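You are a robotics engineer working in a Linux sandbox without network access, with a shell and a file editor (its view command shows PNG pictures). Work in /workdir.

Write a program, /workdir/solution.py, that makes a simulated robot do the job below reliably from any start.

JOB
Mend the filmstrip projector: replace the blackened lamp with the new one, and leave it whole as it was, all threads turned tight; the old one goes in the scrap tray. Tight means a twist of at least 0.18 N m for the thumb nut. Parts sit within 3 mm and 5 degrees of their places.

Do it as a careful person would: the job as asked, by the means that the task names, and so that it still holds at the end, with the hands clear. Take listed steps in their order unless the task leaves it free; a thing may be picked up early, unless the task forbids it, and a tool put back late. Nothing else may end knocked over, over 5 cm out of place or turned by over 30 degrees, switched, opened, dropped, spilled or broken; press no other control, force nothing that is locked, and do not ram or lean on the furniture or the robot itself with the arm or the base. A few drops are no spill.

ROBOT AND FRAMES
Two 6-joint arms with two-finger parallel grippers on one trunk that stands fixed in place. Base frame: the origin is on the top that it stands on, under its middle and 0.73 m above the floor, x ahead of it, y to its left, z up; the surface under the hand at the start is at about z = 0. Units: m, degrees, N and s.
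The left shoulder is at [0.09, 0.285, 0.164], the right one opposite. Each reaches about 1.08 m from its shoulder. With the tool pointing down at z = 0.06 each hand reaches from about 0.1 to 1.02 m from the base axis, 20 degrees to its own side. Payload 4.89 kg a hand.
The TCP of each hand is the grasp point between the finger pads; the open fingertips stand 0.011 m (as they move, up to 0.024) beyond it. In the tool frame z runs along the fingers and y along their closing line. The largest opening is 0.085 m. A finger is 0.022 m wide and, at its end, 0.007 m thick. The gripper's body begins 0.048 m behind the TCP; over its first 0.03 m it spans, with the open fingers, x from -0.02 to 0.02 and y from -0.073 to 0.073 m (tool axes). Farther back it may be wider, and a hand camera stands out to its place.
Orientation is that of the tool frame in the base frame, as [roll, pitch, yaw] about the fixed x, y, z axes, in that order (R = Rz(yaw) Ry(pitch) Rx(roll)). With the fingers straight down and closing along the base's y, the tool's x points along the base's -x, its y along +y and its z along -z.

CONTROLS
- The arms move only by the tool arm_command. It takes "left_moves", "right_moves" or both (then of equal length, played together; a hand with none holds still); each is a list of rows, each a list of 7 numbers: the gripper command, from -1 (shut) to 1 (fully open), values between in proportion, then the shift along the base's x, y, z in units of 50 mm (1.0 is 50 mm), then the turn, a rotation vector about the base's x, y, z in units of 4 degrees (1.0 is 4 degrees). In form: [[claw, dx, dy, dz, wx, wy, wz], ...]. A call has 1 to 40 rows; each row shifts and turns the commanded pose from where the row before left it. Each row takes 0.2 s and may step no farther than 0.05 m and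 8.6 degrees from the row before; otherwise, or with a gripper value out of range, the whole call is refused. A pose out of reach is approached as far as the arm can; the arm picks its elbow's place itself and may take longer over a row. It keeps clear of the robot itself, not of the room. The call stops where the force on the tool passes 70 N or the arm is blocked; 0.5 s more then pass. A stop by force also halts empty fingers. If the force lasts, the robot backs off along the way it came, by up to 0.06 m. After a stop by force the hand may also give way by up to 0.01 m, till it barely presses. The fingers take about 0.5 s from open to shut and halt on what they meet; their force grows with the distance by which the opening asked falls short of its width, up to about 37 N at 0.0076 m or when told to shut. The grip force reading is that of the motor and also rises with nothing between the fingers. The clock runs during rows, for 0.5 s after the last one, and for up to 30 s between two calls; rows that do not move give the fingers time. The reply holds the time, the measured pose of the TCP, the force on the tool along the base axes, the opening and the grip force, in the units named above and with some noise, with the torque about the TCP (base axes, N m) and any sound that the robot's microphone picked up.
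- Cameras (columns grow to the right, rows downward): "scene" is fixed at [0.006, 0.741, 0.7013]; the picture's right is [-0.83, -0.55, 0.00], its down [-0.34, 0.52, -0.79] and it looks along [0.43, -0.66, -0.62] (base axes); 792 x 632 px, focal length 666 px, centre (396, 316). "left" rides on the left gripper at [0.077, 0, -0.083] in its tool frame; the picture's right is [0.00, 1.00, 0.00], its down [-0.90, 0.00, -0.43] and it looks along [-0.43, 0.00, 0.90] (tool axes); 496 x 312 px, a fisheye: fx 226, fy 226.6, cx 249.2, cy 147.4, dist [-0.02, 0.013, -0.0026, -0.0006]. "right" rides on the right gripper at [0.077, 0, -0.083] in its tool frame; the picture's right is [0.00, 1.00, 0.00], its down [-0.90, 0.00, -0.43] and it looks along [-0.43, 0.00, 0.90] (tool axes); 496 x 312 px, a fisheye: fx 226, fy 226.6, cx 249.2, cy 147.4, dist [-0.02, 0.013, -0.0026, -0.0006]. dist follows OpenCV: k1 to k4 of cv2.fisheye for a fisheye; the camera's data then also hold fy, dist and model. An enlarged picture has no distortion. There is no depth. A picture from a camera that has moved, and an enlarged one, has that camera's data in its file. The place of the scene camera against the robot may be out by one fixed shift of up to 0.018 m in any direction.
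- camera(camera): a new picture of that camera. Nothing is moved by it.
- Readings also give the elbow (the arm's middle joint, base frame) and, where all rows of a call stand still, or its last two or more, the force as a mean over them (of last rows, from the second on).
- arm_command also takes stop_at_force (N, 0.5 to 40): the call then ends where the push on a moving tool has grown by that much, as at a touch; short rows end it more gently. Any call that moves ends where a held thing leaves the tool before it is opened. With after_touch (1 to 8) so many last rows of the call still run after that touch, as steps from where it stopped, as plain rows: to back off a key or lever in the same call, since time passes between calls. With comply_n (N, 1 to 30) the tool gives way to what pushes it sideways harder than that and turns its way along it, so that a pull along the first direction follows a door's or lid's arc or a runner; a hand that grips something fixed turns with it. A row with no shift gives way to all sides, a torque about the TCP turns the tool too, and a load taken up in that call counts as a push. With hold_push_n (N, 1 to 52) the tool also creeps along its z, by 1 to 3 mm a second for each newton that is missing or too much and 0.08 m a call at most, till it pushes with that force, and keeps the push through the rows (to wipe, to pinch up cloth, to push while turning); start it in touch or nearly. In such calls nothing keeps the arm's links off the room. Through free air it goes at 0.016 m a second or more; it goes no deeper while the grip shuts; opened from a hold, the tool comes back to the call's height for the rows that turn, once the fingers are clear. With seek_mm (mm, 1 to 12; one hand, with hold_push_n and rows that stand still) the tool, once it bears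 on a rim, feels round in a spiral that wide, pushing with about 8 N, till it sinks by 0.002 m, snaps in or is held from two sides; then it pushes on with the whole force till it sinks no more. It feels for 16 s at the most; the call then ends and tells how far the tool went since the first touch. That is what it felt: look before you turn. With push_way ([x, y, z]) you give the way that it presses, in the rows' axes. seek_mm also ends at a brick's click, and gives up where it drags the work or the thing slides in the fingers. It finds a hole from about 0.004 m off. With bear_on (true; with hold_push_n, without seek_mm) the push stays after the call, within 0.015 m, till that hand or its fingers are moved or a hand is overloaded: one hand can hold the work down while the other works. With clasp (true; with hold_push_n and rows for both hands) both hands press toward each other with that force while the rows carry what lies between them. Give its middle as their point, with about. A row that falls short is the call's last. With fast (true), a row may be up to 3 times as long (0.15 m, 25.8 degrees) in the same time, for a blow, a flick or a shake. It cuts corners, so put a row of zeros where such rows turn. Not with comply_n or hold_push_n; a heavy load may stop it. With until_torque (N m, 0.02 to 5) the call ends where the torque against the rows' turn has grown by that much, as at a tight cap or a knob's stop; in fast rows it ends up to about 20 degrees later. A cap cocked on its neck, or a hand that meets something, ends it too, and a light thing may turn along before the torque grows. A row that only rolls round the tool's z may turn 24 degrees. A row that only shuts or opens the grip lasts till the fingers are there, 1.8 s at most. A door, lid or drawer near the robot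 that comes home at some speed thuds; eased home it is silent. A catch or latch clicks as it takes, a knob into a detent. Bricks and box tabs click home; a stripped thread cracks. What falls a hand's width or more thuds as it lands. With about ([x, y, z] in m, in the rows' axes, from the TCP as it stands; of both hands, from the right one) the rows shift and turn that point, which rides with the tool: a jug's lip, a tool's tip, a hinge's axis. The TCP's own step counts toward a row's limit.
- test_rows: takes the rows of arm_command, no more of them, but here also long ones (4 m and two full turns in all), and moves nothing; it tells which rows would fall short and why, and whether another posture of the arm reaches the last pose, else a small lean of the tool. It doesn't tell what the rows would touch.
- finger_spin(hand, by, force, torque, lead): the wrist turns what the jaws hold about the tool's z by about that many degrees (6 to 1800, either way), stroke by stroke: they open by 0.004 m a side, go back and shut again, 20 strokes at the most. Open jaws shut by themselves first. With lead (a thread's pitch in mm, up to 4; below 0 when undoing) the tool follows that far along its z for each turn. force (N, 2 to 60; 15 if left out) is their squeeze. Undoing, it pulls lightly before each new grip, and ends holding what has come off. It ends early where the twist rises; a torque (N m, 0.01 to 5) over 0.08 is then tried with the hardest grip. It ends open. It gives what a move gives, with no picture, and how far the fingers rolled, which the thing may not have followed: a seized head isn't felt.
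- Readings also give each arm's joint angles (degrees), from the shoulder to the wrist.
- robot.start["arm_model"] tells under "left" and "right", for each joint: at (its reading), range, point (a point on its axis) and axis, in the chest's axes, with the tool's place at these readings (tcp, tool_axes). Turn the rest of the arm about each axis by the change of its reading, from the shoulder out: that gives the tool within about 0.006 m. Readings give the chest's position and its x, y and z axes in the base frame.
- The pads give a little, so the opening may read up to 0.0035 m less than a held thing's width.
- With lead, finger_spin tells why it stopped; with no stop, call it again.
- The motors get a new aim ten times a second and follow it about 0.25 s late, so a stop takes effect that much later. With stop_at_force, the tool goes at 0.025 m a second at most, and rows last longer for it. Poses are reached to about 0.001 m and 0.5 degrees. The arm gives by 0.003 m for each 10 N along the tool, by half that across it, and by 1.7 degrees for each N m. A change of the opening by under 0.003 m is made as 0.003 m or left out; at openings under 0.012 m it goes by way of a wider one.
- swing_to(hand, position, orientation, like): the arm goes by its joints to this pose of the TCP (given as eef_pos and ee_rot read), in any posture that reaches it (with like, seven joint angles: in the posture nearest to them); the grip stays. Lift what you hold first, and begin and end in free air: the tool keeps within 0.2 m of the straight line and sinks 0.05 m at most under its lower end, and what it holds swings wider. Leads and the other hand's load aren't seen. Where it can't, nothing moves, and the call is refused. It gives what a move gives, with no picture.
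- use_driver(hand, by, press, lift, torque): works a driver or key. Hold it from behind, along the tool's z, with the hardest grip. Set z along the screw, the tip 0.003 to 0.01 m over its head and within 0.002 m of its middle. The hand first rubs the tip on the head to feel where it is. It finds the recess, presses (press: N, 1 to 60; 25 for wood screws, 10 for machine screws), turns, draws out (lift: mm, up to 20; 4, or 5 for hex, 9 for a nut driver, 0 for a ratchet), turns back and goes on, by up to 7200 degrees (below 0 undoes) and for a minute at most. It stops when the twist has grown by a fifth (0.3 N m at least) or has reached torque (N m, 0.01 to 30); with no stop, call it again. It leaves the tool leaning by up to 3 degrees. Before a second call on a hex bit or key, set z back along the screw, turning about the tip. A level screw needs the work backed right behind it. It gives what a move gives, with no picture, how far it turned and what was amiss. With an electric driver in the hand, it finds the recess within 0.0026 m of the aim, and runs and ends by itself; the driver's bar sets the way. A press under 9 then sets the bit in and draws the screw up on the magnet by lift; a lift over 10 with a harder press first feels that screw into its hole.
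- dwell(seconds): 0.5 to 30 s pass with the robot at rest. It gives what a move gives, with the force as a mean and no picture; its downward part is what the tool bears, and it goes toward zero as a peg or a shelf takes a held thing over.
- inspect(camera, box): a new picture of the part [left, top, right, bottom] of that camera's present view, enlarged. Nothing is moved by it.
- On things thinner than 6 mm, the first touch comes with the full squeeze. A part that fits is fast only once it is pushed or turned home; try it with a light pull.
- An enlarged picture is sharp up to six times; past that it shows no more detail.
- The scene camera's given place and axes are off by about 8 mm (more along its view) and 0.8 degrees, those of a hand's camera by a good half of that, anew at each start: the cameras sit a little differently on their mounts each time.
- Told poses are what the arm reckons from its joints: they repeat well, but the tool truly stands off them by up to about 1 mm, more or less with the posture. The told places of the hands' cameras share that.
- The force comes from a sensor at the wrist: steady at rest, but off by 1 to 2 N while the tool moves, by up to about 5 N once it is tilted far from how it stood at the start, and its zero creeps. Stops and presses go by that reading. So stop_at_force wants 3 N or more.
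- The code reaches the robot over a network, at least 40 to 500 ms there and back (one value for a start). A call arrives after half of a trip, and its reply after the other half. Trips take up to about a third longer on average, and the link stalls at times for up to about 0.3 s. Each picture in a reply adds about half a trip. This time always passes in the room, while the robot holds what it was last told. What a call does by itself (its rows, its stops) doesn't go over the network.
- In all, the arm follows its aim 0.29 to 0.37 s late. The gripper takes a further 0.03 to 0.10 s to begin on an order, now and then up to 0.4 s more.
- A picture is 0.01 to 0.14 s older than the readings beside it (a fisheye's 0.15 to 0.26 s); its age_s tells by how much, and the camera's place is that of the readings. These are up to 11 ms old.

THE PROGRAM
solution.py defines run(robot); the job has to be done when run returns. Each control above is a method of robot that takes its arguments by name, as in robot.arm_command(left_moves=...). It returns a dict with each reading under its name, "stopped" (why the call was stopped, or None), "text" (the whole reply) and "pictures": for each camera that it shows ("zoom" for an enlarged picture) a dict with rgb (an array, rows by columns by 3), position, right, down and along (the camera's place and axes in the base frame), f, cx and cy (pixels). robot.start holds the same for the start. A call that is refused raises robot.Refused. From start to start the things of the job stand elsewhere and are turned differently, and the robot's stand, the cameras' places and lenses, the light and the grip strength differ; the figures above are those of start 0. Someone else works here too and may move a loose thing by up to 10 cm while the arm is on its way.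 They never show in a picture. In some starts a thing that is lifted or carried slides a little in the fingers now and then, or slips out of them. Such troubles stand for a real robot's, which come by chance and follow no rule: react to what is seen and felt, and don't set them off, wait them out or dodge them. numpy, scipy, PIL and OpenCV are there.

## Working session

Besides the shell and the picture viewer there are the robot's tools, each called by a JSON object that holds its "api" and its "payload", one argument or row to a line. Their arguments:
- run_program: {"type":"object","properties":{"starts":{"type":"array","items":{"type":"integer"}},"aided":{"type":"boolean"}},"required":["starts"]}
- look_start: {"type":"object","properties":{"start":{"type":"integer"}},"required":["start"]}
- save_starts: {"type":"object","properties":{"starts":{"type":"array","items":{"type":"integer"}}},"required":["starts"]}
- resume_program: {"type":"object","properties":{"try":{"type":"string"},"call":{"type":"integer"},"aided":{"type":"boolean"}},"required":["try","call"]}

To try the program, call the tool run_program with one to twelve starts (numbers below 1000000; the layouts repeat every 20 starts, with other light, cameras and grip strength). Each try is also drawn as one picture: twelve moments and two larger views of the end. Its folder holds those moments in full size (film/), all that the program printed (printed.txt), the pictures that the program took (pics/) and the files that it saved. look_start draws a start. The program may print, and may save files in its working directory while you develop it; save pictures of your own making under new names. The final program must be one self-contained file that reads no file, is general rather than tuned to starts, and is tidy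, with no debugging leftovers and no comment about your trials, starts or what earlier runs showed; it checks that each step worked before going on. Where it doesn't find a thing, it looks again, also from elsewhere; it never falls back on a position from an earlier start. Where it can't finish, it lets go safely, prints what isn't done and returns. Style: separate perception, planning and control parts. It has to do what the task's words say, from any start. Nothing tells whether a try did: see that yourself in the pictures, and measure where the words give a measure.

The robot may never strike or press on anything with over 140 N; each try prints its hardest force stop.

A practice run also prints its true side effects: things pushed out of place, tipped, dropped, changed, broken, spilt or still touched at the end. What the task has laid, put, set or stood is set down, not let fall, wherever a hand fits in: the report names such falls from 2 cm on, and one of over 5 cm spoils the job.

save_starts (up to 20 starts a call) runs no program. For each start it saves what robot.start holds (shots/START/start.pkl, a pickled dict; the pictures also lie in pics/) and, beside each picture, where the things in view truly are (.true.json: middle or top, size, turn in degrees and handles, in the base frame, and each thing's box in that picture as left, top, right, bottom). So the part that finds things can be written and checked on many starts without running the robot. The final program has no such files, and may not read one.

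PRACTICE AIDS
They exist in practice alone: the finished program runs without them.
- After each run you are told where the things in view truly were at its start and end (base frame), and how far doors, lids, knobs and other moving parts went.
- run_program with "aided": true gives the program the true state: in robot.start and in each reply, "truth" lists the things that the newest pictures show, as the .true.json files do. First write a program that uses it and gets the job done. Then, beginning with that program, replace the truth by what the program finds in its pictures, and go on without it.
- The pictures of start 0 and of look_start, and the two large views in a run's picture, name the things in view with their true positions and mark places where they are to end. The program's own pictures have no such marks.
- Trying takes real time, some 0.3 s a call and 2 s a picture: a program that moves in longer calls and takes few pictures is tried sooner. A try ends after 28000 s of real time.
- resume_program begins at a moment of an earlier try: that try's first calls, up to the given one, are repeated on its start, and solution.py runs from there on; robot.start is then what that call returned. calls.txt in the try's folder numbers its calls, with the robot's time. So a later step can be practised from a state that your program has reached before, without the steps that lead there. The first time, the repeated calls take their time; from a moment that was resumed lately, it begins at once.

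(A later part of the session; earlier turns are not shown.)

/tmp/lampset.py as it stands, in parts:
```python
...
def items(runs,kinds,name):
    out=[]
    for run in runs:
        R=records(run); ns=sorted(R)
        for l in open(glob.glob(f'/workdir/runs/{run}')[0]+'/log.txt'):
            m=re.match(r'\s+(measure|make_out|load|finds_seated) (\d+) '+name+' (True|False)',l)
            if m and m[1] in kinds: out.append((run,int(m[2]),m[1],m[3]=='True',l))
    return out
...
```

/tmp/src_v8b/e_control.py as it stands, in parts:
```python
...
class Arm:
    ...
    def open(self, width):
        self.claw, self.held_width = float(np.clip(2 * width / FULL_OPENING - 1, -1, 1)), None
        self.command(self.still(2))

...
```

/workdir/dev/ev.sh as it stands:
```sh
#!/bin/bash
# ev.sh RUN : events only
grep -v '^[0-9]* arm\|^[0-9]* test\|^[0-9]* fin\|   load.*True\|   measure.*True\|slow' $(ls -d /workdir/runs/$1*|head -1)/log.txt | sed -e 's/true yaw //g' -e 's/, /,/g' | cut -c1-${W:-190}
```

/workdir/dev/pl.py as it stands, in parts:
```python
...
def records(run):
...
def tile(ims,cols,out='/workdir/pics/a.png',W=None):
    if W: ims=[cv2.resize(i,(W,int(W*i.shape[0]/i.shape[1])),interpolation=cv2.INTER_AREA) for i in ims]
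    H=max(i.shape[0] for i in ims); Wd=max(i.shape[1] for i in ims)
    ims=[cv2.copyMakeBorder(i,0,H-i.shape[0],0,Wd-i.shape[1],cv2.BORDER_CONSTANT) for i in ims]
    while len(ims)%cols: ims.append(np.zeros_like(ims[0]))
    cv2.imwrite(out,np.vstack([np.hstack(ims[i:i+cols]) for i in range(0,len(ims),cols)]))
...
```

```bash
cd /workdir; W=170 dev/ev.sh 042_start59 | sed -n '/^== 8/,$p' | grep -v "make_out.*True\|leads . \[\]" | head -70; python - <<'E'
exec(open('dev/pl.py').read())
R=records('042_start59'); last={}
for n,r in R.items():
    for t in r['truth'] or []:
        if t['name'] in('scrap tray','projector leaflet') and 'centre' in t:
            k=(t['centre'],t.get('yaw'))
            if t['name'] in last and last[t['name']][0]!=k: print(t['name'],last[t['name']],'->',k,n)
            last[t['name']]=(k,n)
E
```

```text
== 8 take the clamp bar off after call 214 cpu 48
   INJECT drop
!! FAIL Dropped the part slipped out of the fingers ['remove','park','put_down','travel','_dfollow','command']
   find 242 clamp bar leads 4 [(0.49,'(272.9 402.0 7.3) yaw -147.4 tilt 107.0','ERR [-3.1 -0.  -1.7] true ')] 7.0s
   find 246 clamp bar leads 1 [(0.53,'(275.2 404.3 9.6) yaw -147.6 tilt 106.9','ERR [-0.8  2.3  0.6] true ')] 1.7s
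== 9 take the chimney off after call 254 cpu 62
== 10 put the old lamp in the scrap tray after call 275 cpu 64
== 11 fit the new lamp after call 301 cpu 66
== 12 fit the chimney after call 331 cpu 71
== 13 fit the clamp bar after call 358 cpu 77
!! FAIL Failure there is no free place for the clamp bar ['install','take_upright','park','put_down','g','set_down']
!! FAIL Failure there is no free place for the clamp bar ['install','take_upright','park','put_down','g','set_down']
!! FAIL Failure there is no free place for the clamp bar ['install','take_upright','park','put_down','g','set_down']
!! FAIL Failure there is no free place for the clamp bar ['install','take_upright','park','put_down','g','set_down']
!! FAIL Dropped the part slipped out of the fingers ['install','take_upright','park','put_down','travel','_dfollow','follow','command']
   find 423 clamp bar leads 5 [(0.36,'(465.5 -35.9 8.9) yaw 174.5 tilt 107.0','ERR [-1.5  0.1 -0.1] true '),(0.34,'(465.6 -35.9 9.0) yaw 174.5 tilt 107.0','ERR [-1.4  0.1
   find 440 clamp bar leads 8 [(0.33,'(469.5 -35.8 8.9) yaw 176.9 tilt 107.0','ERR [ 2.5  0.2 -0.1] true ')] 9.6s
   find 451 clamp bar leads 8 [(0.49,'(465.9 -35.6 8.1) yaw 177.1 tilt 106.8','ERR [-1.1  0.4 -0.9] true '),(0.49,'(466.0 -35.6 8.0) yaw 177.1 tilt 106.8','ERR [-1.   0.4
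   find 461 clamp bar leads 2 [(0.45,'(466.9 -36.5 9.7) yaw 177.1 tilt 107.1','ERR [-0.1 -0.5  0.7] true '),(0.46,'(467.1 -36.9 8.8) yaw 177.1 tilt 107.1','ERR [ 0.1 -0.9
   find 468 clamp bar leads 4 [(0.42,'(468.3 -35.3 9.8) yaw 177.1 tilt 107.1','ERR [1.3 0.7 0.8] true yaw'),(0.44,'(468.1 -36.2 9.9) yaw 177.1 tilt 107.2','ERR [ 1.1 -0.2
   find 472 clamp bar leads 1 [(0.51,'(467.4 -35.6 7.6) yaw 177.1 tilt 106.8','ERR [ 0.4  0.4 -1.4] true ')] 0.8s
   measure 478 tray False sup 0.07 (426.4 -163.6 -0.0) yaw 99.7 tilt 0.0 moved [-8.7 -3.7  0. ] ERR [ 3.4 43.4 -1. ] -95.0 tilt 0 0.1s
   find 508 clamp bar leads 6 [(0.37,'(358.9 294.2 9.2) yaw -137.9 tilt 106.8','ERR [-2.1 -1.8  0.2] true '),(0.35,'(357.9 294.9 9.7) yaw -137.9 tilt 107.1','ERR [-3.1 -1
   find 516 clamp bar leads 5 [(0.4,'(358.9 298.2 7.7) yaw -137.8 tilt 107.0','ERR [-2.1  2.2 -1.3] true '),(0.41,'(358.9 298.5 7.2) yaw -137.8 tilt 107.0','ERR [-2.1  2.
   find 522 clamp bar leads 3 [(0.49,'(358.3 298.5 8.8) yaw -138.1 tilt 107.0','ERR [-2.7  2.5 -0.2] true '),(0.46,'(359.1 299.5 9.2) yaw -137.0 tilt 107.0','ERR [-1.9  3
   find 532 clamp bar leads 7 [(0.44,'(358.7 297.2 7.8) yaw -137.9 tilt 106.9','ERR [-2.3  1.2 -1.2] true ')] 6.9s
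   find 549 clamp bar leads 3 [(0.45,'(358.3 294.5 7.9) yaw -138.0 tilt 107.1','ERR [-2.7 -1.5 -1.1] true '),(0.46,'(358.6 293.6 9.7) yaw -138.0 tilt 107.2','ERR [-2.4 -2
   find 559 clamp bar leads 7 [(0.33,'(360.2 295.6 9.5) yaw -137.6 tilt 107.0','ERR [-0.8 -0.4  0.5] true '),(0.43,'(361.0 296.3 10.4) yaw -137.7 tilt 106.9','ERR [-0.   
   find 569 clamp bar leads 2 [(0.48,'(361.8 297.3 11.0) yaw -137.9 tilt 107.2','ERR [0.8 1.3 2. ] true yaw'),(0.51,'(362.6 296.6 9.4) yaw -137.9 tilt 107.2','ERR [1.6 0.
!! FAIL Lost the clamp bar could not be seen in place ['install','take_upright','take','_dhold','hold']
   find 600 clamp bar leads 7 [(0.5,'(359.4 294.7 10.4) yaw -137.9 tilt 107.2','ERR [-1.6 -1.3  1.4] true ')] 8.7s
   find 608 clamp bar leads 5 [(0.4,'(359.2 298.3 8.0) yaw -137.9 tilt 107.0','ERR [-1.8  2.3 -1. ] true '),(0.39,'(359.2 298.5 7.8) yaw -137.9 tilt 107.1','ERR [-1.8  2.
   find 614 clamp bar leads 3 [(0.42,'(358.7 298.7 9.9) yaw -137.1 tilt 107.0','ERR [-2.3  2.7  0.9] true '),(0.44,'(358.8 299.2 9.6) yaw -137.3 tilt 107.0','ERR [-2.2  3
   find 624 clamp bar leads 7 [(0.42,'(358.7 297.4 7.6) yaw -137.9 tilt 106.9','ERR [-2.3  1.4 -1.4] true ')] 7.4s
   find 643 clamp bar leads 4 [(0.41,'(358.6 294.3 7.9) yaw -137.9 tilt 107.0','ERR [-2.4 -1.7 -1.1] true '),(0.41,'(358.7 294.0 9.2) yaw -137.9 tilt 107.0','ERR [-2.3 -2
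   find 649 clamp bar leads 3 [(0.43,'(361.1 296.4 10.2) yaw -137.7 tilt 106.9','ERR [0.1 0.4 1.2] true yaw')] 2.2s
   find 658 clamp bar leads 1 [(0.52,'(362.4 296.5 8.9) yaw -137.9 tilt 107.2','ERR [ 1.4  0.5 -0.1] true ')] 0.7s
   find 689 clamp bar leads 1 [(0.78,'(373.8 258.0 8.0) yaw 43.7 tilt 0.1','ERR [-0.2  0.  -1. ] true ')] 0.9s
== 14 fit the hood after call 722 cpu 234
   INJECT drop
!! FAIL Dropped the part slipped out of the fingers ['install','offer','travel','_dfollow','command']
   find 746 hood leads 1 [(0.87,'(386.9 405.8 52.3) yaw -1.8 tilt 0.0','ERR [-1.1 -0.2  0.3] true ')] 0.5s
== 15 screw the second nut tight after call 779 cpu 240
!! FAIL Lost the second nut could not be seen in place ['fasten','start_nut','take_upright','take','_dhold','hold']
   find 798 second nut leads 1 [(0.74,'(199.7 217.3 7.7) yaw -0.0 tilt 0.0','ERR [-1.3  0.3  0.7] true ')] 1.0s
== 16 screw the first nut tight after call 862 cpu 257
== 17 check the work after call 920 cpu 266
   measure 923 tray False sup 0.06 (426.1 -169.7 0.0) yaw 100.1 tilt 0.0 moved [-9.  -9.8  0. ] ERR [ 3.1 37.3 -1. ] -95.0 tilt 0 0.1s
!! FAIL Lost the tray could not be seen in place ['check','locate']
   find 932 tray leads 1 [(1.0,'(423.5 -206.5 9.8) yaw 85.8 tilt 0.0','ERR [ 0.5  0.5 -1.2] true ')] 0.3s
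   measure 938 old lamp False sup 0.12 (437.4 -169.5 4.0) yaw 2.6 tilt 0.3 moved [ 2.9 -9.7 -0. ] ERR [ 4.5  2.6 -0. ] -99.0 tilt 0 0.1s
!! FAIL Lost the old lamp could not be seen in place ['check','scrap','take_upright','take','reach_for','locate']
   find 947 old lamp leads 1 [(0.55,'(434.2 -171.6 29.3) yaw -2.3 tilt 0.0','ERR [ 1.2  0.4 -5.7] true ')] 0.5s
projector leaflet (([0.582, 0.144, 0.133], -96.0), 399) -> ([0.589, 0.146, 0.133], -94.0) 405
scrap tray (([0.435, -0.16, 0.011], -77.0), 399) -> ([0.423, -0.207, 0.011], -95.0) 405
```

```bash
cd /workdir; n=$(grep -n '^== 13' runs/042_start59/log.txt | cut -d: -f1); tail -n +$n runs/042_start59/log.txt | head -62 | sed -e 's/head pan, tilt: \[[^]]*\] *//' -e 's/true yaw //' -e 's/, /,/g' | cut -c1-200
```

```text
== 13 fit the clamp bar after call 358 cpu 77
360 arm 890.0 l [0.3283,0.1207,0.1735] [-179.8,-0.3,-179.5] F [1.3,-0.6,-1.8] w 0.028 
361 arm 893.3 l [0.295,0.3381,0.1739] [154.7,-47.2,141.5] F [2.0,-0.4,-1.8] w 0.028 
363 arm 895.2 l [0.2936,0.3392,0.0705] [154.2,-47.0,142.1] F [2.2,-0.3,-1.5] w 0.028 
   measure 364 clamp bar True sup 0.44 (281.1 401.7 20.0) yaw -147.4 tilt 107.1 moved [-1.  -0.8  0. ] ERR [-1.3 -4.5  8.6] 32.0 tilt 107 0.3s
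365 arm 897.2 l [0.2883,0.3525,0.0584] [154.2,-46.9,142.1] F [1.8,-0.4,-1.7] w 0.028 
366 arm 899.7 l [0.2795,0.3795,0.0366] [154.9,-47.2,141.6] F [2.4,-0.2,-1.6] w 0.028 {'stop_at_force': 6}
367 arm 901.0 l [0.2794,0.3793,0.0367] [155.0,-47.2,141.6] F [1.8,-0.7,-1.3] w 0.0168 
368 arm 902.9 l [0.2792,0.3791,0.0666] [155.0,-47.1,141.6] F [2.3,0.4,-3.4] w 0.0168 
   load 369 clamp bar True sup 0.48 moved [ 8.8 -0.8 -6.4] [-0.1  6.1  0.5] ERR [-3.8 -4.8 18.6] 32.0 tilt 108 0.5s
!! FAIL Failure there is no free place for the clamp bar ['install','take_upright','park','put_down','g','set_down']
370 arm 905.6 l [0.2791,0.3787,0.0965] [154.7,-47.4,141.7] F [1.6,0.0,-3.6] w 0.0168 
371 arm 907.5 l [0.2789,0.379,0.1264] [154.7,-47.4,141.7] F [2.4,-0.3,-3.6] w 0.0168 
373 arm 916.7 l [0.3701,-0.0005,0.2705] [179.8,-19.8,-179.8] F [1.0,-0.6,-2.5] w 0.0168 
374 arm 918.9 l [0.3702,-0.0006,0.3605] [179.9,-19.7,-179.8] F [0.9,-0.6,-2.2] w 0.0168 
   measure 375 leaflet True sup 0.76 (485.7 154.0 0.9) yaw -5.4 tilt 26.8 moved [ 0.4  1.2 -0. ] ERR [-29.    3.6  -0.4] -96.0 tilt 0 0.1s
   measure 377 first nut True sup 0.81 (249.7 131.5 -0.3) yaw -5.9 tilt 0.0 moved [0.1 0.1 0. ] ERR [-1.3  0.5 -0.3] 163.0 tilt 0 0.1s
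   load 378 clamp bar True sup 0.51 moved [-5.   0.3 -1.2] [-0.  -1.7 -0.5] ERR [-3.1 -0.4 17.4] 2.0 tilt 91 0.5s
!! FAIL Failure there is no free place for the clamp bar ['install','take_upright','park','put_down','g','set_down']
380 arm 922.4 l [0.3712,-0.0002,0.3601] [-179.9,-20.2,-179.8] F [0.5,-0.5,-2.5] w 0.0168 
   measure 381 leaflet True sup 0.78 (485.6 153.8 0.9) yaw -5.3 tilt 26.8 moved [-0.1 -0.2  0. ] ERR [-29.1   3.4  -0.4] -96.0 tilt 0 0.1s
   load 383 clamp bar True sup 0.55 moved [ 0.2  0.  -0.3] [-0.1 -0.1 -0.1] ERR [-2.4 -0.  17.6] 2.0 tilt 91 0.1s
!! FAIL Failure there is no free place for the clamp bar ['install','take_upright','park','put_down','g','set_down']
385 arm 925.2 l [0.3697,0.0003,0.3595] [-179.9,-20.2,179.7] F [1.1,-1.3,-2.3] w 0.0168 
   measure 386 leaflet True sup 0.77 (485.2 152.3 0.9) yaw -5.4 tilt 26.8 moved [-0.3 -1.5  0. ] ERR [-29.4   1.9  -0.4] -96.0 tilt 0 0.1s
   measure 388 first nut True sup 0.80 (249.7 131.5 -0.3) yaw -3.5 tilt 0.0 moved [0. 0. 0.] ERR [-1.3  0.5 -0.3] 163.0 tilt 0 0.1s
   load 389 clamp bar True sup 0.54 moved [ 0.   0.  -0.2] [-0.1 -0.3 -0. ] ERR [-2.8  0.5 17.1] 2.0 tilt 91 0.1s
!! FAIL Failure there is no free place for the clamp bar ['install','take_upright','park','put_down','g','set_down']
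391 arm 928.3 l [0.3696,0.0004,0.3603] [179.9,-19.7,179.7] F [1.3,-1.0,-2.4] w 0.0168 
   measure 392 leaflet True sup 0.77 (485.5 154.6 0.9) yaw -5.4 tilt 26.8 moved [ 0.3  2.3 -0. ] ERR [-29.1   4.2  -0.5] -96.0 tilt 0 0.1s
   measure 394 first nut True sup 0.80 (249.6 131.6 -0.3) yaw -1.7 tilt 0.0 moved [-0.1  0.   0. ] ERR [-1.4  0.6 -0.3] 163.0 tilt 0 0.1s
   load 395 clamp bar True sup 0.52 moved [ 2.1 -0.1  0.6] [ 0.2 12.5 -0.7] ERR [-5.1  0.4 17.9] 2.0 tilt 91 0.6s
397 arm 932.4 l [0.3699,-0.0003,0.3439] [179.9,-19.7,179.7] F [0.4,-0.4,-2.1] w 0.0168 
   measure 399 first nut True sup 0.80 (249.8 131.4 -0.3) yaw 1.8 tilt 0.0 moved [ 0.2 -0.2  0. ] ERR [-1.2  0.4 -0.3] 163.0 tilt 0 0.1s
400 arm 937.0 l [0.3646,0.0636,0.1845] [173.4,-9.5,163.5] F [1.6,-1.0,-1.4] w 0.0  stopped in row 17 (left hand): the held thing left the tool; the commanded pose is now the measured one
!! FAIL Dropped the part slipped out of the fingers ['install','take_upright','park','put_down','travel','_dfollow','follow','command']
401 arm 938.3 l [0.3646,0.0636,0.1845] [173.2,-9.5,163.5] F [1.4,-0.6,-1.6] w 0.03 
402 arm 940.6 l [0.3711,0.0545,0.2384] [173.2,-9.5,163.5] F [1.3,-0.6,-1.4] w 0.03 
404 arm 943.5 l [0.3702,0.0003,0.3603] [-179.8,-20.0,180.0] F [1.1,-0.5,-0.9] w 0.03 
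   measure 405 leaflet True sup 0.77 (491.8 153.9 0.9) yaw -3.8 tilt 26.8 moved [ 6.2 -0.7 -0. ] ERR [-29.7   3.4  -0.5] -94.0 tilt 0 0.0s
408 arm 946.5 l [0.3599,0.0665,0.2992] [179.8,-15.0,-179.9] F [1.0,-0.7,-1.4] w 0.03 
   find 415 clamp bar leads 6 [] 7.1s
417 arm 957.4 l [0.3702,0.0001,0.3608] [-179.8,-20.0,180.0] F [0.3,-0.5,-1.8] w 0.03 
   find 423 clamp bar leads 5 [(0.36,'(465.5 -35.9 8.9) yaw 174.5 tilt 107.0','ERR [-1.5  0.1 -0.1] true '),(0.34,'(465.6 -35.9 9.0) yaw 174.5 tilt 107.0','ERR [-1.4  0.1  0. ] true ')] 5.8s
425 arm 967.4 l [0.3706,-0.1799,0.3597] [-180.0,-20.0,180.0] F [0.9,-0.3,-1.0] w 0.03 
   find 429 clamp bar leads 3 [] 4.4s
431 arm 977.1 l [0.3699,0.2201,0.3596] [-180.0,-20.0,180.0] F [1.3,-1.1,-0.9] w 0.03 
   find 440 clamp bar leads 8 [(0.33,'(469.5 -35.8 8.9) yaw 176.9 tilt 107.0','ERR [ 2.5  0.2 -0.1] true ')] 9.6s
442 arm 992.6 l [0.3698,0.0009,0.3608] [180.0,-19.7,-90.3] F [0.8,-0.6,-1.2] w 0.03 
   find 451 clamp bar leads 8 [(0.49,'(465.9 -35.6 8.1) yaw 177.1 tilt 106.8','ERR [-1.1  0.4 -0.9] true '),(0.49,'(466.0 -35.6 8.0) yaw 177.1 tilt 106.8','ERR [-1.   0.4 -1. ] true '),(0.43,'(466.3 -
453 arm 1003.4 l [0.3704,-0.1794,0.3595] [180.0,-20.4,-89.8] F [0.6,-0.8,-1.1] w 0.03 
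   find 456 clamp bar leads 2 [] 2.9s
458 arm 1011.3 l [0.3698,0.2194,0.3599] [-179.9,-19.7,-89.9] F [0.7,-1.3,-1.1] w 0.03 
   find 461 clamp bar leads 2 [(0.45,'(466.9 -36.5 9.7) yaw 177.1 tilt 107.1','ERR [-0.1 -0.5  0.7] true '),(0.46,'(467.1 -36.9 8.8) yaw 177.1 tilt 107.1','ERR [ 0.1 -0.9 -0.2] true ')] 1.4s
463 arm 1019.8 l [0.3699,0.0012,0.3603] [-179.9,-20.0,90.0] F [1.7,-0.2,-1.6] w 0.03 
   find 468 clamp bar leads 4 [(0.42,'(468.3 -35.3 9.8) yaw 177.1 tilt 107.1','ERR [1.3 0.7 0.8] true yaw'),(0.44,'(468.1 -36.2 9.9) yaw 177.1 tilt 107.2','ERR [ 1.1 -0.2  0.9] true '),(0.43,'(468.2 -
470 arm 1027.1 l [0.37,-0.18,0.3599] [179.8,-20.1,90.0] F [1.7,-0.4,-1.2] w 0.03 
   find 472 clamp bar leads 1 [(0.51,'(467.4 -35.6 7.6) yaw 177.1 tilt 106.8','ERR [ 0.4  0.4 -1.4] true ')] 0.8s
474 arm 1033.7 l [0.467,-0.0364,0.1178] [179.9,0.1,179.6] F [0.9,-1.0,-0.9] w 0.03 
   make_out 475 clamp bar True [(0.86,119),(0.54,114),(0.5,107)] ('(474.3 -37.3 12.3) yaw 177.2 tilt 118.9','ERR [ 0.4 -1.  -0.6] 177.0 tilt 107') 0.9s
477 arm 1039.1 l [0.4668,-0.0378,0.1187] [-179.8,0.0,-89.7] F [1.3,-0.9,-1.1] w 0.03 
   measure 478 tray False sup 0.07 (426.4 -163.6 -0.0) yaw 99.7 tilt 0.0 moved [-8.7 -3.7  0. ] ERR [ 3.4 43.4 -1. ] -95.0 tilt 0 0.1s
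```

```bash
cd /workdir; grep -h "make_out.*clamp bar" runs/042_*/log.txt | grep "tilt 10[0-9]')" | sed -e 's/, /,/g' -e 's/true yaw //' | cut -c4-150 | head -40; python - <<'E'
import glob,cv2
exec(open('dev/pl.py').read())
fs=sorted(glob.glob('runs/042_start59/o25[0-4]_make*'))+[glob.glob(f'runs/042_start59/o{n}_*')[0] for n in (364,369,383,475)]+sorted(glob.glob('runs/042_start59/o4[78]*_make*'))[1:3]
print(fs); tile([cv2.imread(f) for f in fs],4,W=480)
E
```

```text
make_out 305 clamp bar True [(0.55,121),(0.41,107),(0.4,110)] ('(334.4 359.4 19.3) yaw -140.4 tilt 121.2','ERR [-0.9 -0.9  6.2] -140.0 tilt 107') 0
make_out 311 clamp bar True [(0.52,109),(0.46,114),(0.43,107)] ('(335.6 360.6 16.3) yaw -140.7 tilt 109.3','ERR [-0.3 -0.2  4.6] -140.0 tilt 107') 
make_out 591 clamp bar True [(0.64,105),(0.51,107),(0.5,107)] ('(266.2 242.3 11.4) yaw -6.7 tilt 104.9','ERR [-1.2  0.4  0.3] -7.0 tilt 107') 0.4s
make_out 594 clamp bar True [(0.54,106),(0.51,105),(0.35,176)] ('(266.4 242.5 10.7) yaw -6.8 tilt 105.0','ERR [-0.9  0.6 -0.4] -7.0 tilt 107') 0.8s
make_out 677 clamp bar True [(0.65,105),(0.52,107),(0.5,107)] ('(266.2 242.3 11.7) yaw -6.7 tilt 104.9','ERR [-1.1  0.4  0.7] -7.0 tilt 107') 0.6s
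make_out 683 clamp bar True [(0.57,105),(0.56,105),(0.45,107)] ('(266.1 242.3 12.2) yaw -6.8 tilt 104.9','ERR [-1.3  0.4  1.1] -7.0 tilt 107') 0.9s
make_out 724 clamp bar True [(0.58,106),(0.57,106),(0.54,107)] ('(305.6 300.3 10.9) yaw -42.3 tilt 106.5','ERR [-1.7  1.1 -0.3] -42.0 tilt 107') 0.
make_out 727 clamp bar True [(0.38,101),(0.38,100),(0.33,107)] ('(307.8 298.5 10.2) yaw -41.2 tilt 106.5','ERR [ 0.6 -0.6 -1.1] -42.0 tilt 107') 0.
make_out 745 clamp bar True [(0.58,106),(0.53,107),(0.5,107)] ('(305.9 300.5 11.5) yaw -42.4 tilt 106.5','ERR [-1.4  1.3  0.2] -42.0 tilt 107') 0.6
make_out 748 clamp bar True [(0.38,101),(0.36,106),(0.36,101)] ('(308.1 298.7 10.3) yaw -44.1 tilt 106.5','ERR [ 0.6 -0.7 -1. ] -42.0 tilt 107') 0.
make_out 452 clamp bar True [(0.57,106),(0.53,106),(0.51,107)] ('(350.1 287.4 11.9) yaw 44.7 tilt 106.6','ERR [-2.4 -0.2  0.6] 44.0 tilt 107') 0.7s
make_out 455 clamp bar True [(0.53,108),(0.52,108),(0.48,107)] ('(350.5 287.8 12.9) yaw 44.4 tilt 107.4','ERR [-2.1  0.1  1.5] 44.0 tilt 107') 1.0s
make_out 483 clamp bar True [(0.58,106),(0.52,168),(0.51,107)] ('(378.0 259.9 11.6) yaw 44.2 tilt 105.5','ERR [-1.4 -0.7  0.4] 44.0 tilt 107') 0.6s
make_out 486 clamp bar True [(0.57,105),(0.56,105),(0.53,108)] ('(378.2 259.8 11.1) yaw 44.1 tilt 105.3','ERR [-1.3 -0.8  0. ] 44.0 tilt 107') 0.6s
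make_out 510 clamp bar True [(0.57,106),(0.56,169),(0.51,107)] ('(378.8 258.5 11.4) yaw 47.4 tilt 105.7','ERR [-1.9  0.2  0.2] 48.0 tilt 107') 0.5s
make_out 513 clamp bar True [(0.57,105),(0.56,106),(0.5,108)] ('(379.0 258.5 10.8) yaw 47.3 tilt 105.5','ERR [-1.7  0.2 -0.3] 48.0 tilt 107') 0.7s
make_out 558 clamp bar True [(0.58,105),(0.57,105),(0.53,107)] ('(345.4 301.8 11.6) yaw -44.8 tilt 105.3','ERR [-2.1  1.4  0.5] -45.0 tilt 107') 0.
make_out 561 clamp bar True [(0.48,105),(0.45,106),(0.43,112)] ('(346.0 302.0 10.5) yaw -44.8 tilt 105.4','ERR [-1.5  1.6 -0.6] -45.0 tilt 107') 1.
make_out 585 clamp bar True [(0.57,105),(0.52,107),(0.49,107)] ('(342.4 305.3 11.5) yaw -43.2 tilt 106.6','ERR [-2.1  2.1  0.3] -43.0 tilt 107') 0.
make_out 588 clamp bar True [(0.45,118),(0.36,106),(0.35,107)] ('(344.0 304.0 12.1) yaw -42.7 tilt 117.7','ERR [-0.8  1.2 -0.6] -43.0 tilt 107') 1.
make_out 250 clamp bar True [(0.53,107),(0.5,107),(0.48,107)] ('(283.7 406.6 10.4) yaw -147.4 tilt 106.9','ERR [ 1.2  0.4 -0.9] 32.0 tilt 107') 0.8
make_out 254 clamp bar True [(0.54,107),(0.53,107),(0.52,107)] ('(282.1 402.4 20.0) yaw -147.4 tilt 107.1','ERR [-0.4 -3.7  8.6] 32.0 tilt 107') 0.
make_out 475 clamp bar True [(0.86,119),(0.54,114),(0.5,107)] ('(474.3 -37.3 12.3) yaw 177.2 tilt 118.9','ERR [ 0.4 -1.  -0.6] 177.0 tilt 107') 0.9
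make_out 479 clamp bar True [(0.53,113),(0.49,107),(0.46,119)] ('(476.2 -36.3 11.2) yaw 177.1 tilt 106.9','ERR [ 1.6  0.1 -0.1] 177.0 tilt 107') 1.
make_out 572 clamp bar True [(0.51,107),(0.49,107),(0.49,105)] ('(364.1 299.8 19.1) yaw -138.0 tilt 107.4','ERR [-2.6 -1.3  7.7] -138.0 tilt 107') 
make_out 575 clamp bar True [(0.54,111),(0.53,111),(0.46,107)] ('(363.3 297.9 27.8) yaw -137.6 tilt 110.7','ERR [-3.2 -3.2 16. ] -138.0 tilt 107') 
make_out 661 clamp bar True [(0.68,118),(0.57,118),(0.48,107)] ('(365.4 300.3 14.2) yaw -138.2 tilt 117.7','ERR [-0.9 -0.4  1.5] -138.0 tilt 107') 
make_out 664 clamp bar True [(0.53,118),(0.51,118),(0.5,118)] ('(365.5 300.4 14.1) yaw -138.1 tilt 117.6','ERR [-0.8 -0.3  1.4] -138.0 tilt 107') 1
['runs/042_start59/o250_make_outclampbar.jpg', 'runs/042_start59/o254_make_outclampbar.jpg', 'runs/042_start59/o364_clampbar.jpg', 'runs/042_start59/o369_load.jpg', 'runs/042_start59/o383_load.jpg', 'runs/042_start59/o475_make_outclampbar.jpg', 'runs/042_start59/o479_make_outclampbar.jpg']
```

View /workdir/pics/a.png

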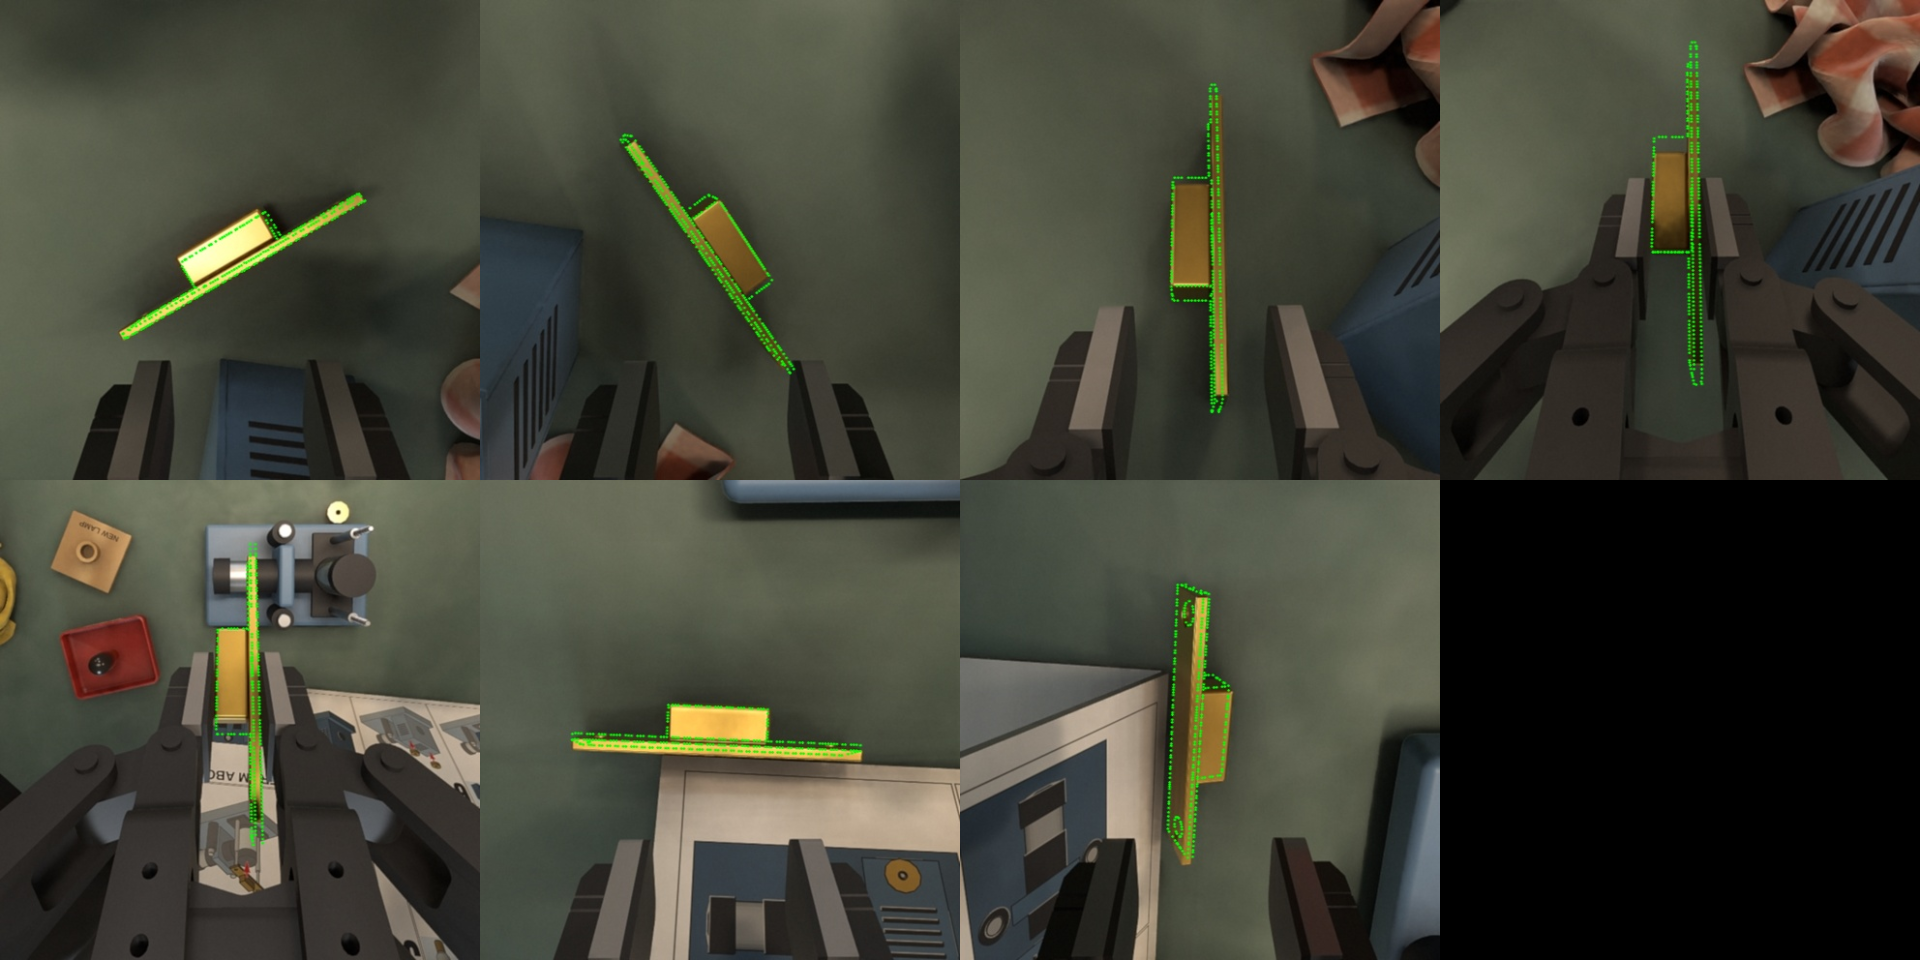

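```bash
cd /workdir; for s in 52 55 56; do echo "## $s"; sed -n '/^== 13/,/^== 14/p' runs/042_start$s/log.txt | grep "load\|FAIL\|measure.*bar\|INJ\|stop_at_force': 4" | sed -e 's/head pan, tilt: \[[^]]*\] *//' -e 's/true yaw //' -e 's/, /,/g' -e 's/stopped in row.*/TOUCH/' -e 's/clamp bar/bar/' | cut -c1-165; done
```

```text
## 52
   measure 493 bar True sup 0.57 (335.2 362.1 16.3) yaw -140.6 tilt 109.3 moved [-0.3  1.5  0. ] ERR [-0.6  1.3  4.6] -140.0 tilt 107 0.3s
   load 498 bar False sup 0.38 moved [ 2.   0.7 -1.5] [-0.  -7.6  0.2] ERR [-1.7  1.8  6.2] -140.0 tilt 107 0.4s
   load 503 bar True sup 0.45 moved [-2.7 -2.4  3.6] [ 0.   1.8 -0.3] ERR [ 0.4 -0.1 -1.7] -6.0 tilt 133 0.5s
505 arm 1125.3 l [0.2978,0.2425,0.0302] [133.8,-13.0,-83.3] F [-1.8,-1.5,0.4] w 0.0173 {'stop_at_force': 4} TOUCH
!! FAIL Lost the bar could not be seen in place ['install','take_upright','take']
   measure 689 bar True sup 0.46 (265.8 242.1 12.2) yaw -6.6 tilt 104.9 moved [-0.3 -0.2  0. ] ERR [-1.6  0.2  1.1] -7.0 tilt 107 0.4s
   load 694 bar True sup 0.53 moved [-0.6 -0.5  0.1] [-0.1  0.4  0.2] ERR [-1.7  0.2  0.5] -7.0 tilt 107 0.1s
   load 698 bar True sup 0.52 moved [-0.1  0.  -0.2] [ 0.   1.  -0.2] ERR [-0.5 -0.2 -0.5] -143.0 tilt 37 0.1s
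700 arm 1389.8 l [0.3508,0.2893,0.0363] [179.7,51.4,-142.2] F [-1.0,-1.4,0.1] w 0.0359 {'stop_at_force': 4}
!! FAIL Failure the bar did not come to rest where it should ['install','take_upright','park','put_down']
   load 707 bar True sup 0.56 moved [ 0.3  0.  -0.9] [-0.   1.6  0.2] ERR [-1.2  0.3  1.7] 2.0 tilt 107 0.1s
   load 713 bar True sup 0.55 moved [-0.1 -0.   1. ] [ 0.  -2.9 -0.1] ERR [-0.9  1.1  1.1] -44.0 tilt 134 0.1s
715 arm 1420.1 l [0.3359,0.2724,0.0231] [179.9,-50.0,135.4] F [-2.5,-0.7,0.4] w 0.0359 {'stop_at_force': 4} TOUCH
   measure 733 bar False sup 0.40 (305.6 300.0 10.3) yaw -42.7 tilt 106.5 moved [-2.2  1.5  0.1] ERR [-1.7  0.8 -1. ] -42.0 tilt 107 0.4s
!! FAIL Lost the bar could not be seen in place ['install','take_upright','take','reach_for','locate']
   measure 754 bar True sup 0.41 (306.0 299.2 10.4) yaw -42.7 tilt 106.5 moved [-2.1  0.5  0. ] ERR [-1.4 -0.  -0.9] -42.0 tilt 107 0.3s
   load 759 bar True sup 0.52 moved [ 7.3 -0.6 -9.3] [-0.   8.3  0.1] ERR [ 0.4 -1.7  9.6] -42.0 tilt 107 0.2s
   load 764 bar True sup 0.53 moved [-4.1  1.2  4.7] [-0.   6.1  0.2] ERR [-2.4 -2.6  2.1] -133.0 tilt 27 0.3s
766 arm 1494.5 l [0.3543,0.2891,0.0394] [-179.8,35.9,-132.4] F [-1.6,-1.0,-0.8] w 0.0359 {'stop_at_force': 4} TOUCH
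   measure 784 bar True sup 0.67 (364.6 300.1 0.1) yaw 137.2 tilt 0.2 moved [-0.3 -0.2  0.1] ERR [ 0.6  0.1 -0.9] -133.0 tilt 0 0.1s
   load 789 bar True sup 0.61 moved [-0.1 -0.  -0.9] [-0.   0.2  0. ] ERR [ 0.6 -0.1  0.4] -133.0 tilt 0 0.1s
   load 794 bar True sup 0.63 moved [-0.  -0.1  0.5] [-0.  -0.4  0.2] ERR [ 0.7  0.1 -0.7] -90.0 tilt 0 0.1s
   load 798 bar True sup 0.60 moved [ 0.1  0.  -0.1] [-0. -0.  0.] ERR [-0.1 -0.3 -0.1] -90.0 tilt 0 0.1s
   measure 805 bar True sup 0.67 (329.1 120.3 111.3) yaw -0.1 tilt 0.2 moved [-0.2 -0.2  0.1] ERR [ 0.1  0.3 -0.7] -90.0 tilt 0 0.1s
## 55
   measure 444 bar True sup 0.72 (361.0 296.6 0.1) yaw 45.1 tilt 0.2 moved [ 0.3  0.2 -0. ] ERR [ 0.9  0.6 -0.9] -45.0 tilt 0 0.1s
   load 449 bar True sup 0.63 moved [ 1.   0.1 -1.5] [0.  1.  0.2] ERR [-0.  -0.1  1.8] -45.0 tilt 0 0.1s
   INJECT drop
!! FAIL Dropped the part slipped out of the fingers ['install','offer','travel','_dfollow','command']
   measure 476 bar True sup 0.69 (341.7 213.3 0.2) yaw 15.4 tilt 4.2 moved [-0.1 -0.  -0.1] ERR [ 0.5  0.9 -0.8] -75.0 tilt 0 0.1s
!! FAIL Lost the bar could not be seen in place ['install','take_upright','take','_dhold','hold']
   measure 501 bar True sup 0.75 (411.3 228.8 0.3) yaw 15.2 tilt 0.0 moved [0.1 0.1 0. ] ERR [ 0.3  0.8 -0.7] -75.0 tilt 0 0.1s
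   load 506 bar True sup 0.67 moved [-0.   0.1 -0.3] [0.  0.1 0.1] ERR [0.2 0.8 0.2] -75.0 tilt 0 0.2s
   load 511 bar True sup 0.67 moved [-0.2  0.   0.6] [ 0.  -0.3  0. ] ERR [ 1.1  0.7 -0.9] -90.0 tilt 0 0.2s
   load 515 bar True sup 0.65 moved [-0.  0. -0.] [-0.  -0.1 -0. ] ERR [ 1.4  0.6 -0.2] -89.0 tilt 0 0.2s
   measure 522 bar True sup 0.73 (329.3 120.5 111.4) yaw 0.6 tilt 0.0 moved [-0. -0.  0.] ERR [ 0.3  0.5 -0.6] -89.0 tilt 0 0.2s
## 56
   measure 431 bar True sup 0.75 (338.4 234.2 17.5) yaw -21.4 tilt 179.7 moved [-0.1 -3.5 -0. ] ERR [-0.5  1.2  0.5] 88.0 tilt 180 0.4s
   load 436 bar True sup 0.88 moved [-0.9  0.1  0.7] [ 0.  -1.4  0. ] ERR [-0.   0.8  0.6] 89.0 tilt 180 0.1s
   load 441 bar True sup 0.80 moved [ 0.4 -0.   0.8] [0.  0.6 0. ] ERR [-0.3  0.1  1.4] 43.0 tilt 135 0.1s
443 arm 1076.3 l [0.346,0.2818,0.0328] [134.9,-0.5,134.6] F [4.9,-0.2,-2.4] w 0.022 {'stop_at_force': 4} TOUCH
   measure 461 bar True sup 0.58 (350.3 287.3 12.8) yaw 44.5 tilt 107.4 moved [-0.2 -0.5 -0. ] ERR [-2.3 -0.4  1.4] 44.0 tilt 107 0.4s
   load 466 bar True sup 0.61 moved [0.  0.1 0. ] [0.  0.6 0. ] ERR [-2.  -0.4  1.5] 45.0 tilt 107 0.1s
   load 472 bar True sup 0.59 moved [ 0.  -0.  -0.1] [ 0.  0. -0.] ERR [-2.  -1.1  1.4] 45.0 tilt 106 0.1s
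474 arm 1123.2 l [0.3926,0.2734,0.0252] [-180.0,1.0,-135.4] F [1.7,-0.6,0.0] w 0.036 {'stop_at_force': 4} TOUCH
   measure 492 bar True sup 0.53 (377.5 259.5 11.2) yaw 44.3 tilt 105.4 moved [-0.6 -0.4  0.1] ERR [-1.9 -1.1  0.1] 44.0 tilt 107 0.4s
!! FAIL Dropped the part slipped out of the fingers ['install','take_upright','take','lift','move','_dfollow','follow','command']
   measure 519 bar True sup 0.53 (378.2 258.0 10.9) yaw 47.5 tilt 105.6 moved [-0.8 -0.5  0.1] ERR [-2.6 -0.3 -0.2] 48.0 tilt 107 0.4s
   load 524 bar True sup 0.57 moved [-0.1  0.1 -0.4] [-0.  -0.1  0.1] ERR [-2.6 -0.8 -0.1] 48.0 tilt 107 0.1s
   load 529 bar True sup 0.57 moved [ 0.1  0.1 -0.3] [-0.   0.4  0. ] ERR [-0.8  0.1 -1.1] 94.0 tilt 36 0.1s
531 arm 1216.0 l [0.4793,0.5319,0.0367] [-179.9,50.6,92.6] F [0.4,3.5,-1.0] w 0.036 {'stop_at_force': 4}
!! FAIL Failure the bar did not come to rest where it should ['install','take_upright','park','put_down']
   load 539 bar True sup 0.50 moved [0.2 0.3 0.3] [0.  0.3 0.2] ERR [-2.3  0.8  0.6] -3.0 tilt 107 0.4s
   load 547 bar True sup 0.54 moved [-0.2 -0.4 -0.2] [-0.  -0.8 -0.2] ERR [-1.9  2.1  0.6] -49.0 tilt 108 0.1s
549 arm 1254.1 l [0.363,0.2849,0.0272] [179.9,-21.7,134.9] F [1.4,-0.1,0.3] w 0.036 {'stop_at_force': 4} TOUCH
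   measure 567 bar True sup 0.46 (345.7 302.1 10.6) yaw -45.0 tilt 105.4 moved [-0.3  0.1  0. ] ERR [-1.8  1.7 -0.5] -45.0 tilt 107 0.3s
!! FAIL Dropped the part slipped out of the fingers ['install','take_upright','take','lift','move','_dfollow','follow','command']
   measure 594 bar True sup 0.41 (343.5 304.1 12.1) yaw -43.4 tilt 117.7 moved [-0.5  0.1 -0. ] ERR [-1.4  1.3 -0.7] -43.0 tilt 107 0.5s
   load 599 bar True sup 0.66 moved [ 0.4  0.1 -1.9] [ 0.   8.2 -0.4] ERR [-1.   0.6  0.6] -43.0 tilt 107 0.2s
   load 604 bar True sup 0.67 moved [-0.3  0.2  1.1] [-0.   0.4  0.2] ERR [-1.4  0.6 -1.3] 1.0 tilt 32 0.1s
606 arm 1351.4 l [0.3156,0.24,0.0362] [-179.7,-41.8,-179.0] F [0.2,2.1,2.7] w 0.036 {'stop_at_force': 4} TOUCH
   measure 624 bar True sup 0.74 (303.9 240.3 0.2) yaw 90.8 tilt 0.1 moved [-0.2 -0.1 -0.1] ERR [-0.1  1.3 -0.8] 1.0 tilt 0 0.1s
   load 629 bar True sup 0.61 moved [ 0.6  0.1 -2.3] [-0.   1.5 -0.1] ERR [-0.3  1.9  1.6] 1.0 tilt 0 0.1s
   load 635 bar True sup 0.64 moved [-1.2  0.1  2.5] [-0.  -1.4 -0.1] ERR [-0.6  0.8 -0.1] 90.0 tilt 1 0.1s
   load 639 bar True sup 0.68 moved [-0.   0.  -0.1] [-0.   0.1  0.1] ERR [-0.   0.7 -0.2] 90.0 tilt 0 0.2s
   measure 646 bar True sup 0.75 (328.8 121.2 111.3) yaw 0.2 tilt 0.2 moved [-0.   0.3 -0. ] ERR [-0.3  1.2 -0.7] 90.0 tilt 0 0.2s
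```

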